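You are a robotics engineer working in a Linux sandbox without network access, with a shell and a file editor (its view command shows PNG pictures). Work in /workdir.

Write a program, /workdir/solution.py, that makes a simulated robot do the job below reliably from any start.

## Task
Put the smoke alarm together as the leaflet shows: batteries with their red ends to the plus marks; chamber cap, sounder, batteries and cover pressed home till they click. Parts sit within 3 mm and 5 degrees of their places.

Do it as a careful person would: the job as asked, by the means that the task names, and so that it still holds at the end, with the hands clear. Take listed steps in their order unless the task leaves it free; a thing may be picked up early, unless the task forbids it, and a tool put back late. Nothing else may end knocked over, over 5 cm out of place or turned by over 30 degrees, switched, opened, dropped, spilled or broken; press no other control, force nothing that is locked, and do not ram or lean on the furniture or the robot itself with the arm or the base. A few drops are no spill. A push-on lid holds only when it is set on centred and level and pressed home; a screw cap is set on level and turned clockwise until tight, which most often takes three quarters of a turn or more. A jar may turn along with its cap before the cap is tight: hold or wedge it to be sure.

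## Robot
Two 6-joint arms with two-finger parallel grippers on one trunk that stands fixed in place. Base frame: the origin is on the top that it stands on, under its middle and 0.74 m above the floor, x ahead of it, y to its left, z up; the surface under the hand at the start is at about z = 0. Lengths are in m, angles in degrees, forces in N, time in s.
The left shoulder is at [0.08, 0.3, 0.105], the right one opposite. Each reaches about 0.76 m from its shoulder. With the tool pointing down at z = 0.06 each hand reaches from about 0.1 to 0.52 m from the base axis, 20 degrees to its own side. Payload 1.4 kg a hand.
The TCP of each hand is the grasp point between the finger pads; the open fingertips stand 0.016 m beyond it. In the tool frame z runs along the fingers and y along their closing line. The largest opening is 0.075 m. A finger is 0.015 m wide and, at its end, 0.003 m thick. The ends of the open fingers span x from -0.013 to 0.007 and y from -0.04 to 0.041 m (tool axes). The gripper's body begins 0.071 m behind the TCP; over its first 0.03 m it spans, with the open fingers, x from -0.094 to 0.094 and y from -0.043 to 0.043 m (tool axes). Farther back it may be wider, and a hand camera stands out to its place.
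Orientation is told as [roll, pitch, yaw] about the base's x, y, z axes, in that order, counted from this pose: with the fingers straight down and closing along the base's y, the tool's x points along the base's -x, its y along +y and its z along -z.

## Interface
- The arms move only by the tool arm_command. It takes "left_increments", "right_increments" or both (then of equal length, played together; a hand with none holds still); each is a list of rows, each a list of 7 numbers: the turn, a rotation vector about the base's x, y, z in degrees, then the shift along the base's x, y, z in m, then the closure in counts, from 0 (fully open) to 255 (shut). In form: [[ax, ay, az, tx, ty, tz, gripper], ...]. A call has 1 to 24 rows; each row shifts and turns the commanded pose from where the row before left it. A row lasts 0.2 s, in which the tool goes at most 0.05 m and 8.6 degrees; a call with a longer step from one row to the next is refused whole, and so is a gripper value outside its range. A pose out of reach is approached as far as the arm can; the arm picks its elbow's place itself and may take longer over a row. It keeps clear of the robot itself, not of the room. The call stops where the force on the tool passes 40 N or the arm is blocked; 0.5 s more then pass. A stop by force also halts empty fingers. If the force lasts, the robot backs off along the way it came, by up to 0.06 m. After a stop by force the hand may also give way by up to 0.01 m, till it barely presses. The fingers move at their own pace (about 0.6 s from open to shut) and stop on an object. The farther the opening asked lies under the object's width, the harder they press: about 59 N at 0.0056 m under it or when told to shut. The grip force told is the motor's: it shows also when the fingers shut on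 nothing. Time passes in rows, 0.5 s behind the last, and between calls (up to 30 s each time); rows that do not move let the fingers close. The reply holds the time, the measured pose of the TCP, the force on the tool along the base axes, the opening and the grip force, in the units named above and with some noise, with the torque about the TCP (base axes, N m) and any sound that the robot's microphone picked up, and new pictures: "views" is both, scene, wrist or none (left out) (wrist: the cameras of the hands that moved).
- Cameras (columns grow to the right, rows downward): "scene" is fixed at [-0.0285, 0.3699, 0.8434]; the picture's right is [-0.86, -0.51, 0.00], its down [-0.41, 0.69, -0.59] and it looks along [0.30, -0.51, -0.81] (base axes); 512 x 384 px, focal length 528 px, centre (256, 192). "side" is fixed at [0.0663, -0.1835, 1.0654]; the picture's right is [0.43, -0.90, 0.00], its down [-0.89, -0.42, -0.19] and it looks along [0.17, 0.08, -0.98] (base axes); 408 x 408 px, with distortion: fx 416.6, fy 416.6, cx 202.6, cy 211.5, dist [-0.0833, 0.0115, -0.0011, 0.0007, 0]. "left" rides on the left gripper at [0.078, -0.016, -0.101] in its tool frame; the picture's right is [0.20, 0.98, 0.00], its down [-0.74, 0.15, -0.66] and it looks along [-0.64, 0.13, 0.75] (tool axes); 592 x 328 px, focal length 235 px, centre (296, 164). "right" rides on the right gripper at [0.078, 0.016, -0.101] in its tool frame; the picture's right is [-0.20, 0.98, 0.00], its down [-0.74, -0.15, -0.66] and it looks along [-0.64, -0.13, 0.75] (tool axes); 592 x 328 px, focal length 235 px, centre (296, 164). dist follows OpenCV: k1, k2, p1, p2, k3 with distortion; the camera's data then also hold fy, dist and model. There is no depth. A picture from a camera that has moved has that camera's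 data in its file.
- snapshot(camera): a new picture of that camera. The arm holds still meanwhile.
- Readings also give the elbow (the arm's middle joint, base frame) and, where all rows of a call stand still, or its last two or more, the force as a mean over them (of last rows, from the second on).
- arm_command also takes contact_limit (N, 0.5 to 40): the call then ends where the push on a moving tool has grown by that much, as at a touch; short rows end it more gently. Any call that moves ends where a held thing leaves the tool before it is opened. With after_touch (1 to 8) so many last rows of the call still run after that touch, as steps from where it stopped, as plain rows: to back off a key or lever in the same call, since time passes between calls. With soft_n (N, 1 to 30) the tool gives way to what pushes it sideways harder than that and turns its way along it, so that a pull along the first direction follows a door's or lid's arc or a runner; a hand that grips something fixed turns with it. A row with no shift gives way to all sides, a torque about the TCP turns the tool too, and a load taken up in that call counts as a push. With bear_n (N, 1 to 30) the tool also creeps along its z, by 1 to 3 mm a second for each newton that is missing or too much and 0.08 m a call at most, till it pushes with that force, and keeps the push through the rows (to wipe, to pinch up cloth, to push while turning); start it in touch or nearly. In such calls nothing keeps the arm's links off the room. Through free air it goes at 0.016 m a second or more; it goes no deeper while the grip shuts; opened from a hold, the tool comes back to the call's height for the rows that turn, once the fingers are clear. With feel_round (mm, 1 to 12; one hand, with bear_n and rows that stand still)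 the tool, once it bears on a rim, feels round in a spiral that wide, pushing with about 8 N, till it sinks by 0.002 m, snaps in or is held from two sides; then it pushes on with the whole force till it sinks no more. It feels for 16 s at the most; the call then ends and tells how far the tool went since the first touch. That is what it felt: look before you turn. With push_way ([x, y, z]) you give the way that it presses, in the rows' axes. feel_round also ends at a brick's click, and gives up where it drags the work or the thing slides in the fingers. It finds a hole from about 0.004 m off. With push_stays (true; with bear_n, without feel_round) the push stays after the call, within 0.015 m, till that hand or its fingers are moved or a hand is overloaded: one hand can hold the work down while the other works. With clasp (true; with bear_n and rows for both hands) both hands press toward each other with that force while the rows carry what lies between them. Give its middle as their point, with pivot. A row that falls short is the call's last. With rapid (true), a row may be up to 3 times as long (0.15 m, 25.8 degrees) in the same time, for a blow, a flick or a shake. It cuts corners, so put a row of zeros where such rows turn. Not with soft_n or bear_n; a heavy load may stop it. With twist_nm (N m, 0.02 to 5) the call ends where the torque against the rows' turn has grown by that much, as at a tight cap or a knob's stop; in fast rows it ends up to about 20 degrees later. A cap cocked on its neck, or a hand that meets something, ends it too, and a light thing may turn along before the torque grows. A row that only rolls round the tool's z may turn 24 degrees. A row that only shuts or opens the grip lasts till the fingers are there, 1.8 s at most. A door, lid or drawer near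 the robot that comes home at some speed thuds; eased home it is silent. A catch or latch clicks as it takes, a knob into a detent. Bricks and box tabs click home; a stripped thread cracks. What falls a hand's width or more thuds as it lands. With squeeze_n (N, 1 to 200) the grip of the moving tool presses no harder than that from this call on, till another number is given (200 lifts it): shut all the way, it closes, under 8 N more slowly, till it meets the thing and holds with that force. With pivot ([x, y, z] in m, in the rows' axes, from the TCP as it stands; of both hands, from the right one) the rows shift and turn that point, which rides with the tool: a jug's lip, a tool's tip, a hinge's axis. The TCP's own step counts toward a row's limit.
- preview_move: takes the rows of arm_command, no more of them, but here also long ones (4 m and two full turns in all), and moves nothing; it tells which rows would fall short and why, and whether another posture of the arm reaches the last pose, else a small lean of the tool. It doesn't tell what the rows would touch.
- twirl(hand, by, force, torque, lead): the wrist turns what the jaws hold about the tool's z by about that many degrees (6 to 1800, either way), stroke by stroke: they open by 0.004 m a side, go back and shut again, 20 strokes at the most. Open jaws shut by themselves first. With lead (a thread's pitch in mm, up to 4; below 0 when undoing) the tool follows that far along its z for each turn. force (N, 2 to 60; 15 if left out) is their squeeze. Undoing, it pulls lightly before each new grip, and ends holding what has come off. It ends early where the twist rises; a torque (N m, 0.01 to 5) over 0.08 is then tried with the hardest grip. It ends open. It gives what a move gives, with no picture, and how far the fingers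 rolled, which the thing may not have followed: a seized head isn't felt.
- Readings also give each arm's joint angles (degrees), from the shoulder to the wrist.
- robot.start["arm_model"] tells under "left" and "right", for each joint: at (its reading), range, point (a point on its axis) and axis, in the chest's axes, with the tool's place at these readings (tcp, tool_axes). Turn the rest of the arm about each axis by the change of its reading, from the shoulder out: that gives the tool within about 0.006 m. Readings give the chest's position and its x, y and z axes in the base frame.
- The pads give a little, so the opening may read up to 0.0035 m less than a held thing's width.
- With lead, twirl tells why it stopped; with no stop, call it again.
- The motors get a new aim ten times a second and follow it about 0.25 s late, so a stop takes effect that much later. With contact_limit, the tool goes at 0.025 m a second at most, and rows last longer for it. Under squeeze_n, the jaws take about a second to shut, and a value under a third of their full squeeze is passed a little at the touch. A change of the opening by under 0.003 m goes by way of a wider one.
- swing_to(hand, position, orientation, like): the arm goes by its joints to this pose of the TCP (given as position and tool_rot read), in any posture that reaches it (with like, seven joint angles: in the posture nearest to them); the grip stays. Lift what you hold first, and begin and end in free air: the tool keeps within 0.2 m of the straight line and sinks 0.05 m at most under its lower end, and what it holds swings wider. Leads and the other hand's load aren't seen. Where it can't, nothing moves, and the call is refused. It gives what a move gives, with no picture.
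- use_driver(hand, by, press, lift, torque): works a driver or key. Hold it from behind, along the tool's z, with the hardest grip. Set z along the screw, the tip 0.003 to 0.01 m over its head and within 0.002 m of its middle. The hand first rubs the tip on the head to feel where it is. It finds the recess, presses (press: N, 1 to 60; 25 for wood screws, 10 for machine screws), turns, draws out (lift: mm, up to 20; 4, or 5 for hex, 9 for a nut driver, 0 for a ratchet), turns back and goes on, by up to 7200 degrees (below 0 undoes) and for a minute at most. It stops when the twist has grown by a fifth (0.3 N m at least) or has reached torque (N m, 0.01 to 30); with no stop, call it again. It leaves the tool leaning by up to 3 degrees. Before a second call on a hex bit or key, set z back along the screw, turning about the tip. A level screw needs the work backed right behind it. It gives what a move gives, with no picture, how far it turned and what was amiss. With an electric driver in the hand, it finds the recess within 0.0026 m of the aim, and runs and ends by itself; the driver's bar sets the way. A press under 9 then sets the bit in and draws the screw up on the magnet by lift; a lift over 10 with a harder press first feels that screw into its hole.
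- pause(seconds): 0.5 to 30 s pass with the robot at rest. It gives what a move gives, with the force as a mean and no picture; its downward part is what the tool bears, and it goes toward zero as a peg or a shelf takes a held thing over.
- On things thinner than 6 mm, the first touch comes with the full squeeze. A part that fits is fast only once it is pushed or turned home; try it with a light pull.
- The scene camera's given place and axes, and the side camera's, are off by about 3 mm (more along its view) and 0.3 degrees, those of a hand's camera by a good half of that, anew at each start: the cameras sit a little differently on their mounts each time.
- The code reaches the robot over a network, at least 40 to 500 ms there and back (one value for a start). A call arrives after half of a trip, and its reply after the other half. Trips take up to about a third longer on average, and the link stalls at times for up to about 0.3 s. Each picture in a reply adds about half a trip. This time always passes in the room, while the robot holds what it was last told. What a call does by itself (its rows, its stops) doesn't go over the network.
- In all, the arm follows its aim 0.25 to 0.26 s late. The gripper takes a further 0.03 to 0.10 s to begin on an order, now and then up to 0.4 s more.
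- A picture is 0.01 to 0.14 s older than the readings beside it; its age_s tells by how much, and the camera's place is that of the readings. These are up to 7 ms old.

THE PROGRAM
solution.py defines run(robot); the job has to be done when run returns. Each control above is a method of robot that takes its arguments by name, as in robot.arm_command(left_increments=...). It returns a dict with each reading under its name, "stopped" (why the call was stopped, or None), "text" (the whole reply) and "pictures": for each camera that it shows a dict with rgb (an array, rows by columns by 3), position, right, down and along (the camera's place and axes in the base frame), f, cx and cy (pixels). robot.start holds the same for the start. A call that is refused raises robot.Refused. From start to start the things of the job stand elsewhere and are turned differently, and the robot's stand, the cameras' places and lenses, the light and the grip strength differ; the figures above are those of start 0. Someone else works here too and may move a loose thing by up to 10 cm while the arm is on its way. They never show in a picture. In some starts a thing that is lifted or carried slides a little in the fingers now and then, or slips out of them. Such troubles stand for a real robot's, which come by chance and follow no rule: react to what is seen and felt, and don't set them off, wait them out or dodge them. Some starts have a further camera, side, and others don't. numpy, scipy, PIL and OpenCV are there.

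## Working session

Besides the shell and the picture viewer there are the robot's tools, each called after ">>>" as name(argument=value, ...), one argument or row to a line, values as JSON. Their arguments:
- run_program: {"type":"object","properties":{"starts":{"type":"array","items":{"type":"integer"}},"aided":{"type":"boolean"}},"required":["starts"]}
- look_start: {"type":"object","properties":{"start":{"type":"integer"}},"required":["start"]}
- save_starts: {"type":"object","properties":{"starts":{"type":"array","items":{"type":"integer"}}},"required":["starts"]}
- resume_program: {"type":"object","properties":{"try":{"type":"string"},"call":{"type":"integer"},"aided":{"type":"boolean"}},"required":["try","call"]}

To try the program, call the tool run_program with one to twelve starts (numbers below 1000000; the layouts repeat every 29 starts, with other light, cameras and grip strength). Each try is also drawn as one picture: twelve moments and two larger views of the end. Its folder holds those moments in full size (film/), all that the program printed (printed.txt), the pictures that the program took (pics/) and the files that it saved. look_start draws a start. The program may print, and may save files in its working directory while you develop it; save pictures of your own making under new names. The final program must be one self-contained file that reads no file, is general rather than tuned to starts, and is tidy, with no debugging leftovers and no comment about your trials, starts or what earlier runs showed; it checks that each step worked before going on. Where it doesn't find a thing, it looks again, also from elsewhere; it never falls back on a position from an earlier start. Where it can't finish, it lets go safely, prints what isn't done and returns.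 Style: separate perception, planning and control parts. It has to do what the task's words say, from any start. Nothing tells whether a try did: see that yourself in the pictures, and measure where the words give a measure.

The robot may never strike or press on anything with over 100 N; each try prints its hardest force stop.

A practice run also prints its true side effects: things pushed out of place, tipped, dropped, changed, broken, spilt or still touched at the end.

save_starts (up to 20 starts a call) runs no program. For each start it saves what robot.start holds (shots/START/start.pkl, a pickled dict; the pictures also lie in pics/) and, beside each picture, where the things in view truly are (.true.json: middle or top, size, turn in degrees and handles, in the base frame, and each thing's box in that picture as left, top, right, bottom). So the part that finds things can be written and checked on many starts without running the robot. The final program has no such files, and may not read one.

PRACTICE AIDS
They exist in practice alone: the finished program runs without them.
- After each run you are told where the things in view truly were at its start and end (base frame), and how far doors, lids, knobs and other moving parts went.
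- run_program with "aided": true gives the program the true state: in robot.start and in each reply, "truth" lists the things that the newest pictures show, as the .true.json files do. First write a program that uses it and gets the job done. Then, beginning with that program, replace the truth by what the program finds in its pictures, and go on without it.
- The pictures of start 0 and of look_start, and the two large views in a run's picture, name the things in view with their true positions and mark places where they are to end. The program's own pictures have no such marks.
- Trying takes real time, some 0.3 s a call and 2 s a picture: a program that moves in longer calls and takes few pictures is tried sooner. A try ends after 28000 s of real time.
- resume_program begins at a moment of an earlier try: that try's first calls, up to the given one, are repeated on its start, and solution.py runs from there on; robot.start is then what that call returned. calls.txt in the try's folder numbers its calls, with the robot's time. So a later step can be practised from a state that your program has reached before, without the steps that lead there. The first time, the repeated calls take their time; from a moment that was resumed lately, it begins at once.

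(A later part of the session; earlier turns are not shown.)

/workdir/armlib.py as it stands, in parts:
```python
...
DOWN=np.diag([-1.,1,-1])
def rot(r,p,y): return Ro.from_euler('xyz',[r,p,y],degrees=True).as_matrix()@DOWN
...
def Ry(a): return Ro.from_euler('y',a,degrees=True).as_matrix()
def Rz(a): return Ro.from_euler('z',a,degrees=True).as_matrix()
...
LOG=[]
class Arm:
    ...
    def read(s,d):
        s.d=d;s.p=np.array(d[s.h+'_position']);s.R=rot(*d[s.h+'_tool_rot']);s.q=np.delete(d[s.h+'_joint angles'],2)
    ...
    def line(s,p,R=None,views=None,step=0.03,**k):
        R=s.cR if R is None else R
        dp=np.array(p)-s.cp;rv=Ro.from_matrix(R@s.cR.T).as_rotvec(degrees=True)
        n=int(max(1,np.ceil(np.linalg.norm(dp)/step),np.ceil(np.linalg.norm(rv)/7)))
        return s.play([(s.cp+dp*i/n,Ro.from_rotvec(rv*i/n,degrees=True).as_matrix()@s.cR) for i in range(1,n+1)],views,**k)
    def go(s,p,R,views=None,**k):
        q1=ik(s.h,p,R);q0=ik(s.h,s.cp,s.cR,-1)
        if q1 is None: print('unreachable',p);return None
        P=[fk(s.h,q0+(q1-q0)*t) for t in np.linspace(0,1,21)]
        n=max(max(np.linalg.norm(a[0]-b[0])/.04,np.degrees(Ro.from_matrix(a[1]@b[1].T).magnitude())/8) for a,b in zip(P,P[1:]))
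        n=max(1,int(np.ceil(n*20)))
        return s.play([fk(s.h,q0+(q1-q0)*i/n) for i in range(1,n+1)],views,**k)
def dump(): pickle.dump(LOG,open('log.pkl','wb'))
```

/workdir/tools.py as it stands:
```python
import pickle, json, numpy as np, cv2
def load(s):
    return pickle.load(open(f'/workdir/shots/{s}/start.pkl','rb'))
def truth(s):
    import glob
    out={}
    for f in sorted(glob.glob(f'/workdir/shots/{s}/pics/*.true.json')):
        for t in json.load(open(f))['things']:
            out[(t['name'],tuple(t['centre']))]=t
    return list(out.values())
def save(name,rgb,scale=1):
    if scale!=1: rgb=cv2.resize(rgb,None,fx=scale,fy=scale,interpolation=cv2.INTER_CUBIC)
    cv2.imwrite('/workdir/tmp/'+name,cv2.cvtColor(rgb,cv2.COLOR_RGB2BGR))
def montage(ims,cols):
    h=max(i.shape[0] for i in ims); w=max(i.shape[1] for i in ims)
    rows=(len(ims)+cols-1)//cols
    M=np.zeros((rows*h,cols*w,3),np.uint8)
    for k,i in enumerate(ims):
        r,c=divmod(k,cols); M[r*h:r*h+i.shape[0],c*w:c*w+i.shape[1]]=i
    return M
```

View /workdir/tmp/a.png

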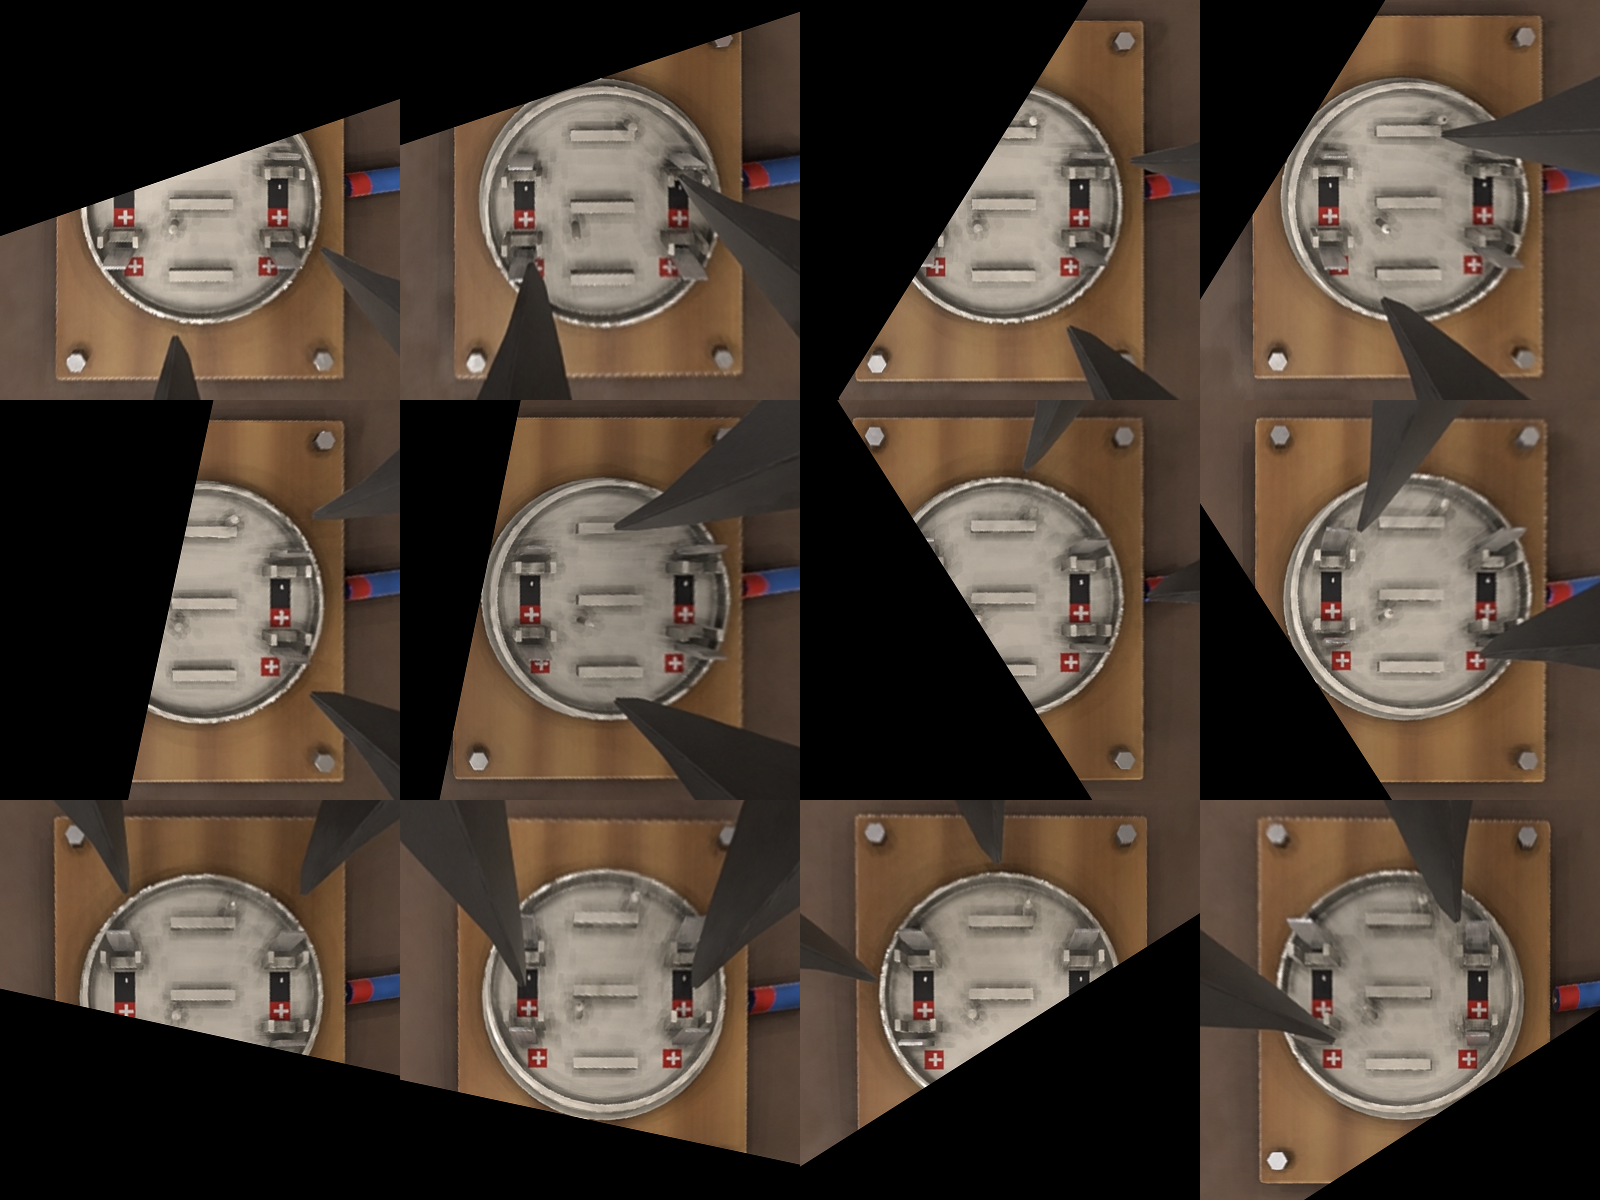

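```bash
cd /workdir; cat > vis0.py <<'E'
import numpy as np, cv2, pickle
from scipy.spatial.transform import Rotation as Ro
from scipy.optimize import least_squares
from tools import save, montage
np.set_printoptions(precision=4,suppress=True,linewidth=200)
def pose(R=np.eye(3),p=(0,0,0)):
    T=np.eye(4);T[:3,:3]=R;T[:3,3]=p;return T
def twist(x): return pose(Ro.from_rotvec(x[3:]).as_matrix(),x[:3])
def apply(T,P): return P@T[:3,:3].T+T[:3,3]
inv=np.linalg.inv
class View:
    def __init__(s,p):
        s.rgb=p['rgb'];s.im=p['rgb'].astype(np.float32);s.f=p['f'];s.c=np.array([p['cx'],p['cy']])-.5
        u,_,vt=np.linalg.svd(np.c_[p['right'],p['down'],p['along']]);s.T=pose(u@vt,p['position'])
    def proj(s,Q): return Q[...,:2]/Q[...,2:]*s.f+s.c
    def at(s,uv):
        uv=uv.astype(np.float32);return cv2.remap(s.im,uv[...,0],uv[...,1],cv2.INTER_CUBIC,borderMode=cv2.BORDER_REPLICATE)
GREY=(.33,.33,.33);G=(0,1,0);B=(0,0,1);R_=(1,0,0)
def seg(a,b,side,w,n=8,m=.15):
    a,b=np.array(a,float),np.array(b,float);t=np.linspace(m,1-m,n)[:,None]
    o=np.ones((n,1));return np.hstack([a+(b-a)*t,o*(b-a)/np.linalg.norm(b-a),o*side,o*w])
def rect(cx,cy,hx,hy,z,sg,w,n=6,sides='nsew',m=.15):
    o=[]
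    if 'n' in sides:o.append(seg((cx-hx,cy+hy,z),(cx+hx,cy+hy,z),(0,sg,0),w,n,m))
    if 's' in sides:o.append(seg((cx-hx,cy-hy,z),(cx+hx,cy-hy,z),(0,-sg,0),w,n,m))
    if 'e' in sides:o.append(seg((cx+hx,cy-hy,z),(cx+hx,cy+hy,z),(sg,0,0),w,n,m))
    if 'w' in sides:o.append(seg((cx-hx,cy-hy,z),(cx-hx,cy+hy,z),(-sg,0,0),w,n,m))
    return np.vstack(o)
def circ(cx,cy,r,z,sg,w,n=40,a0=0,a1=2*np.pi):
    a=a0+(a1-a0)*(np.arange(n)+.5)/n;d=np.c_[np.cos(a),np.sin(a),0*a]
    return np.hstack([d*r+[cx,cy,z],np.c_[-d[:,1],d[:,0],0*a],d*sg,np.ones((n,1))*w])
def measure(v,T,E,rng,minc=4):
    "T: model->camera (mm)"
    P=E[:,:3];uv=v.proj(apply(T,P));t=v.proj(apply(T,P+.1*E[:,3:6]))-uv;t/=np.linalg.norm(t,axis=1)[:,None]+1e-9
    n=np.c_[-t[:,1],t[:,0]];n*=np.sign(((v.proj(apply(T,P+.1*E[:,6:9]))-uv)*n).sum(1))[:,None]
    s=np.arange(-rng-1,rng+1.01,.25)
    pr=0
    for k in(-1,0,1): pr=pr+np.einsum('nsc,nc->ns',v.at((uv+k*t)[:,None]+s[None,:,None]*n[:,None]),E[:,9:12])/3
    g=pr[:,6:]-pr[:,:-6];s=s[3:-3]
    sc=g*np.exp(-.5*(s/rng)**2);k=np.clip(sc[:,1:-1].argmax(1)+1,1,len(s)-2);i=np.arange(len(k))
    a,b,c=g[i,k-1],g[i,k],g[i,k+1];d=s[k]+.25*np.clip((a-c)/(2*(a-2*b+c)-1e-6),-1,1)
    h,w=v.im.shape[:2]
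    ok=(b>minc)&(np.abs(d)<rng-.3)&(uv[:,0]>3)&(uv[:,0]<w-4)&(uv[:,1]>3)&(uv[:,1]<h-4)&(apply(T,P)[:,2]>20)
    return ok,n,uv+d[:,None]*n,b
def draw(v,T,E,box=None,s=4,col=(0,255,255),ok=None,im=None):
    if im is None: im=cv2.resize(v.rgb,None,fx=s,fy=s,interpolation=cv2.INTER_CUBIC)
    uv=(v.proj(apply(T,E[:,:3]))+.5)*s-.5
    for k,p in enumerate(uv):
        if np.abs(p).max()<5000: cv2.circle(im,(int(p[0]*16),int(p[1]*16)),14,col if ok is None or ok[k] else (255,0,255),-1,cv2.LINE_AA,4)
    if box is not None: im=im[box[1]*s:box[3]*s,box[0]*s:box[2]*s]
    return im
def finger_mask(v,hand):
    m=np.zeros(v.rgb.shape[:2],np.uint8)
    pts=[[(231,135),(200,180),(110,285),(110,328),(500,328),(510,235),(420,170),(365,110),(355,120),(378,270),(250,262),(243,150)]]
    pts=np.array(pts)
    if hand=='left': pts[...,0]=592-pts[...,0]
    cv2.fillPoly(m,pts,1);return m
def bundle(views,Ts,model,par,free,masks=None,rngs=(8,5,3,2,2),prior=None,fixT=False):
    par=dict(par);Ts=list(Ts);T0=list(Ts)
    for rng in rngs:
        obs=[]
        for k,(v,T) in enumerate(zip(views,Ts)):
            E=model(par,inv(T0[k])[:3,3]);ok,n,q,b=measure(v,T,E,rng)
            if masks is not None:
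                qi=np.clip(q.round().astype(int),0,[591,327]);ok&=masks[k][qi[:,1],qi[:,0]]==0
            obs.append((ok,n,q))
        def unpack(x):
            p=dict(par);p.update(zip(free,x[:len(free)]))
            return p,(Ts if fixT else [T@twist(y*[1,1,1,.01,.01,.01]) for T,y in zip(Ts,x[len(free):].reshape(-1,6))])
        def res(x):
            p,TT=unpack(x);o=[]
            for k,(v,T,(ok,n,q)) in enumerate(zip(views,TT,obs)):
                E=model(p,inv(T0[k])[:3,3]);o.append(((v.proj(apply(T,E[ok,:3]))-q[ok])*n[ok]).sum(1))
            o.append((x[len(free):])*.02);o.append((x[:len(free)]-x0[:len(free)])*.05)
            if prior:o.append(prior(p,TT))
            return np.concatenate(o)
        x0=np.r_[[par[k] for k in free],np.zeros(0 if fixT else 6*len(Ts))]
        r=least_squares(res,x0,loss='cauchy',f_scale=rng/5,max_nfev=12)
        par,Ts=unpack(r.x)
        print(rng,'n',len(r.fun),'med',np.median(np.abs(r.fun)).round(3))
    return par,Ts
def mmT(T): T=T.copy();T[:3,3]*=1000;return T
E
cat > ba1.py <<'E'
from vis0 import *
L=pickle.load(open('runs/005_start1/log.pkl','rb'))
ids=range(9,21);V=[View(L[i]['pictures']['right']) for i in ids]
W=pose(p=(321,-90,0))
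Ts=[inv(mmT(v.T))@W for v in V]
WOOD=(.7,.3,-1)
def model(p,c):
    o=[]
    for s in(-1,1):
        o+=[rect(s*p['px'],p['py'],p['ph'],p['ph'],p['zf'],1,G,5),rect(s*p['bx'],p['ry'],p['bh'],p['rh'],p['zf'],1,G,5,'ew'),rect(s*p['bx'],p['ky'],p['bh'],9,p['zf'],1,G,8,'ew'),seg((s*p['bx']-6,p['sy'],p['zf']),(s*p['bx']+6,p['sy'],p['zf']),(0,-1,0),(1,-1,0),5)]
    sides=('n' if c[1]<110 else '')+('s' if c[1]>-110 else '')+('e' if c[0]<85 else '')+('w' if c[0]>-85 else '')
    o.append(rect(0,0,p['hx'],p['hy'],p['zb'],-1,WOOD,40,sides,.04))
    a=np.arctan2(c[1],c[0])
    o.append(circ(0,0,p['r1'],p['z1'],-1,B,50,a+1.7,a+2*np.pi-1.7))
    return np.vstack(o)
par=dict(px=40,py=-39,ph=5.5,zf=22,bx=46,ry=-10,bh=6,rh=6,ky=5,sy=-4,hx=85,hy=107,zb=18,r1=69,z1=28)
M=[finger_mask(v,'right') for v in V]
def prior(p,TT):
    return np.concatenate([(inv(T)[:3,3]-(inv(W)@mmT(v.T))[:3,3])*.1 for T,v in zip(TT,V)])
par,Ts=bundle(V,Ts,model,par,[],M,(10,7),prior)
par,Ts=bundle(V,Ts,model,par,[k for k in par if k not in('ry','rh','ky')],M,(5,3,2,2),prior)
print({k:round(float(v),2) for k,v in par.items()})
for v,T in zip(V,Ts):
    A=W@inv(T);N=mmT(v.T);print((A[:3,3]-N[:3,3]).round(1),Ro.from_matrix(A[:3,:3]@N[:3,:3].T).as_rotvec(degrees=True).round(2))
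pickle.dump((par,Ts),open('tmp/ba1.pkl','wb'))
save('a.png',montage([draw(V[k],Ts[k],model(par,inv(Ts[k])[:3,3]),(100,0,500,220),2) for k in (0,3,5,9)],2))
E
time python3 ba1.py
```

```text
10 n 2531 med 0.816
7 n 2474 med 0.536
5 n 2422 med 0.111
3 n 2541 med 0.108
2 n 2528 med 0.111
2 n 2530 med 0.109
{'px': 38.98, 'py': -37.15, 'ph': 5.42, 'zf': 27.26, 'bx': 44.83, 'ry': -10.0, 'bh': 5.92, 'rh': 6.0, 'ky': 5.0, 'sy': -3.16, 'hx': 89.17, 'hy': 111.59, 'zb': 17.31, 'r1': 68.11, 'z1': 30.32}
[-0.8 -0.7  1.2] [ 0.35 -0.47  0.19]
[ 0.3 -1.2  0.7] [ 0.28 -0.44 -0.16]
[-0.8 -0.3  0.6] [ 0.29 -0.4   0.11]
[-0.4 -1.5 -0.4] [ 0.12 -0.31 -0.06]
[-0.7 -0.2 -0.1] [ 0.24 -0.41  0.15]
[-0.7 -1.1 -0.1] [ 0.09 -0.24 -0.1 ]
[ 0.1  0.  -0.7] [-0.16 -0.39 -0.32]
[-1.8  0.  -0.7] [-0.22 -0.24 -0.08]
[-1.1 -0.1 -0.5] [-0.31 -0.49 -0.26]
[-2.1  0.3 -0. ] [-0.37 -0.42  0.09]
[-2.  -0.9 -0.3] [-0.37 -0.62 -0.29]
[-2.1  0.1  0.4] [-0.35 -0.52 -0.03]
real	1m35.133s
user	1m39.394s
sys	0m0.663s
```

View /workdir/tmp/a.png

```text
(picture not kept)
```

```bash
cd /workdir; python3 - <<'E'
import re
s=open('vis0.py').read()
old=s[s.index("        x0=np.r_"):s.index("        par,Ts=unpack(r.x)")]
new='''        x0=np.r_[[par[k] for k in free],np.zeros(0 if fixT else 6*len(Ts))]
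        def jac(x):
            r0=res(x);J=np.zeros((len(r0),len(x)));nf=len(free)
            for j in range(nf):
                y=x.copy();y[j]+=1e-3;J[:,j]=(res(y)-r0)/1e-3
            if not fixT:
                owner=np.concatenate([np.full(o[0].sum(),k) for k,o in enumerate(obs)]+[np.repeat(np.arange(len(Ts)),6),np.full(nf,-1)])
                rest=len(r0)-len(owner);owner=np.r_[owner,np.repeat(np.arange(len(Ts)),rest//len(Ts))]
                for j in range(6):
                    y=x.copy();y[nf+j::6]+=1e-3;d=(res(y)-r0)/1e-3;i=np.nonzero(owner>=0)[0];J[i,nf+6*owner[i]+j]=d[i]
            return J
        r=least_squares(res,x0,jac,loss='cauchy',f_scale=rng/5,max_nfev=8)
'''
s=s.replace(old,new)
s+='''
def rectify(v,T,z,x0,x1,y0,y1,res=.2,grid=10):
    X,Y=np.meshgrid(np.arange(x0,x1,res)+res/2,np.arange(y1,y0,-res)-res/2)
    im=np.clip(v.at(v.proj(apply(T,np.dstack([X,Y,0*X+z])))),0,255).astype(np.uint8)
    if grid:
        for x in range(int(np.ceil(x0/grid))*grid,int(x1)+1,grid):
            for y in range(int(np.ceil(y0/grid))*grid,int(y1)+1,grid):
                cv2.circle(im,(int((x-x0)/res),int((y1-y)/res)),1 if x or y else 3,(0,255,255),-1)
    return im
def tri(vs,Ts,uvs):
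    A=0;b=0
    for v,T,uv in zip(vs,Ts,uvs):
        C=inv(T);d=C[:3,:3]@np.r_[(np.array(uv)-v.c)/v.f,1];d/=np.linalg.norm(d);M=np.eye(3)-np.outer(d,d);A=A+M;b=b+M@C[:3,3]
    P=np.linalg.solve(A,b);return P,[np.linalg.norm(v.proj(apply(T,P))-uv).round(2) for v,T,uv in zip(vs,Ts,uvs)]
'''
open('vis0.py','w').write(s)
E
cat > t.py <<'E'
from vis0 import *
L=pickle.load(open('runs/005_start1/log.pkl','rb'))
V=[View(L[i]['pictures']['right']) for i in range(9,21)];par,Ts=pickle.load(open('tmp/ba1.pkl','rb'))
M=[finger_mask(v,'right') for v in V]
o=[]
for z in (27.3,31,40,45):
    S=[]
    for v,T,m in zip(V,Ts,M):
        X,Y=np.meshgrid(np.arange(-75,75,.2)+.1,np.arange(75,-75,-.2)-.1);uv=v.proj(apply(T,np.dstack([X,Y,0*X+z]))).astype(np.float32)
        a=v.at(uv);k=cv2.remap(1-m,uv[...,0],uv[...,1],0)==0;a[k]=np.nan;S.append(a/np.nanmean(a[300:450,300:450])*160)
    im=np.clip(np.nan_to_num(np.nanmedian(S,0)),0,255).astype(np.uint8);im[25::50,25::50]=(0,255,255);im[26::50,25::50]=(0,255,255);im[25::50,26::50]=(0,255,255);o.append(im)
save('a.png',montage(o,2))
E
python3 t.py 2>/dev/null
```

```text
(no output)
```

View /workdir/tmp/a.png

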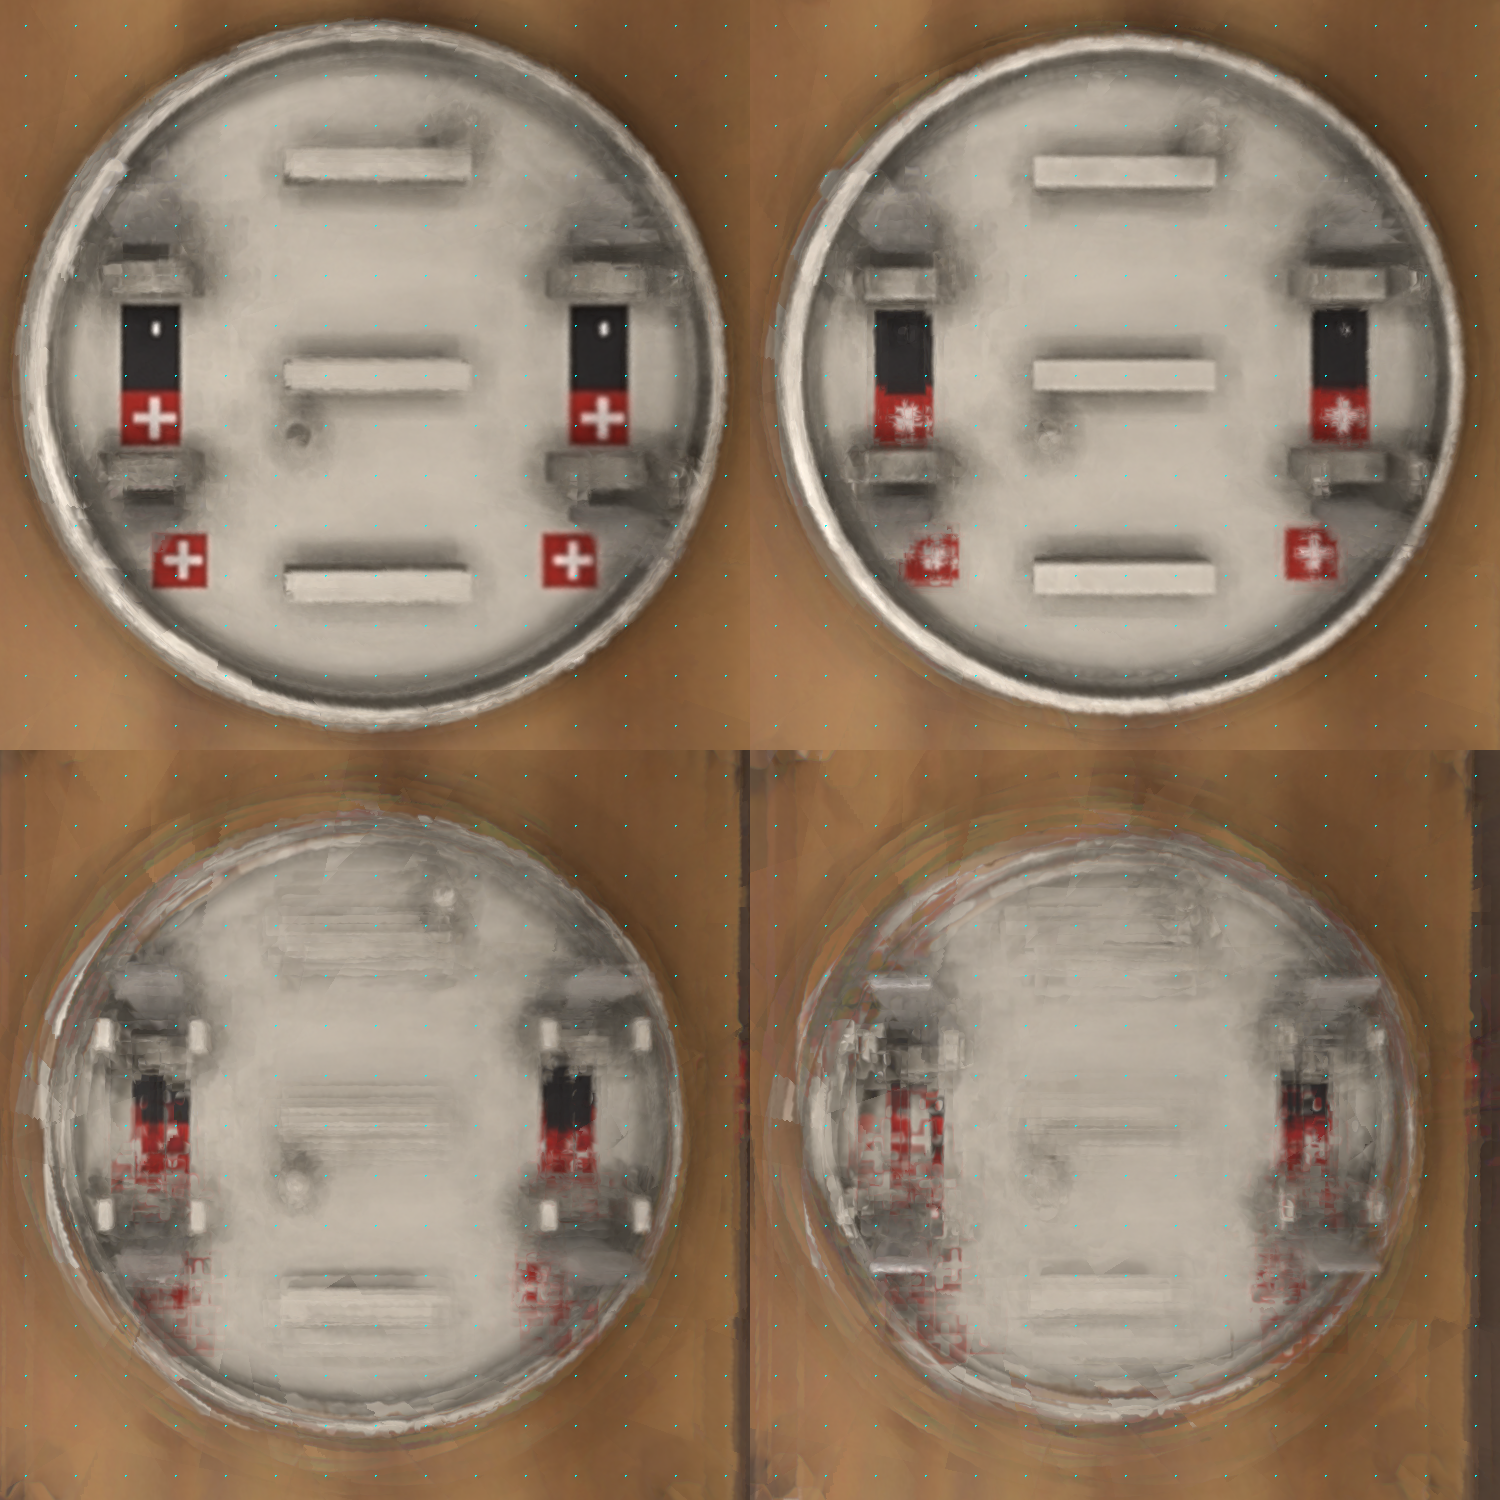

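```bash
cd /workdir
cat > solution.py <<'E'
import sys; sys.path.insert(0,'/workdir')
from armlib import *
def run(robot):
    T={}
    for t in robot.start['truth']: T.setdefault(t['name'],[]).append(t)
    r=T['battery rest'][0];a=r['yaw']+90
    c=np.array(r['centre'][:2])+(Rz(a)@[.056,.185,0])[:2]
    print('board',c,a)
    A={h:Arm(robot,h) for h in('left','right')}
    sh={'left':np.array([.06,.3]),'right':np.array([.06,-.3])}
    for h,arm in A.items(): arm.go([.28,sh[h][1]*1.1,.15],rot(0,0,0))
    for h,arm in A.items():
        d=c-sh[h];b=np.degrees(np.arctan2(d[1],d[0]))
        if np.linalg.norm(d)>.5: poses=[(-30,0,.13,-.03),(-30,50,.12,-.03),(-30,-50,.12,-.03)]
        else: poses=[(0,0,.14,0),(0,0,.08,0),(0,50,.08,0.02),(0,100,.08,0),(0,50,.12,-.02),(0,-50,.08,0),(0,-100,.08,.02),(-20,-60,.1,-.04),(-25,0,.16,-.07),(12,0,.08,.05),(0,0,.08,0)]
        for pit,yaw,z,o in poses:
            R=Rz(b)@Ry(pit)@Rz(yaw)@DOWN
            p=np.r_[c,z]+Rz(b+yaw)@[o,0,0]
            arm.go(p,R,'wrist',hold=1,tag='base')
        if np.linalg.norm(d)<.4:
            rg=np.random.default_rng(0)
            for k in range(12): arm.line(arm.cp+[[.001,0,0],[0,-.002,0],[0,0,-.002]][k//4],tag='fine')
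            for k in range(12): arm.line(arm.cp-[[.002,0,0],[0,-.002,0],[0,0,-.002]][k//4],tag='fine')
            for g in (80,128,160,205,255):
                arm.g=g;arm.line(arm.cp,views='wrist',hold=3,tag='fing')
            arm.g=0
        arm.go([.28,sh[h][1]*1.1,.15],rot(0,0,0))
    for n,z in (('sounder',.05),('alarm cover',.11),('blue battery',.045)):
        if n not in T: continue
        p=np.array(T[n][0]['centre'][:2]);h=min(A,key=lambda h:np.linalg.norm(p-sh[h]));arm=A[h]
        d=p-sh[h];b=np.degrees(np.arctan2(d[1],d[0]))
        if not .2<np.linalg.norm(d)<.41: continue
        arm.go([*p,.12],rot(0,0,b))
        for yaw,o in ((-70,0),(0,.03),(70,-.02)):
            arm.go(np.r_[p,z]+Rz(b+yaw)@[o,0,0],rot(0,0,b+yaw),'wrist',hold=1,tag=n)
        arm.line(arm.cp+[0,0,.03])
        arm.go([.28,sh[h][1]*1.1,.15],rot(0,0,0))
    LOG.append(dict(c=c,a=a,T=T,tag='info'))
    dump()
E
```

```text
(no output)
```

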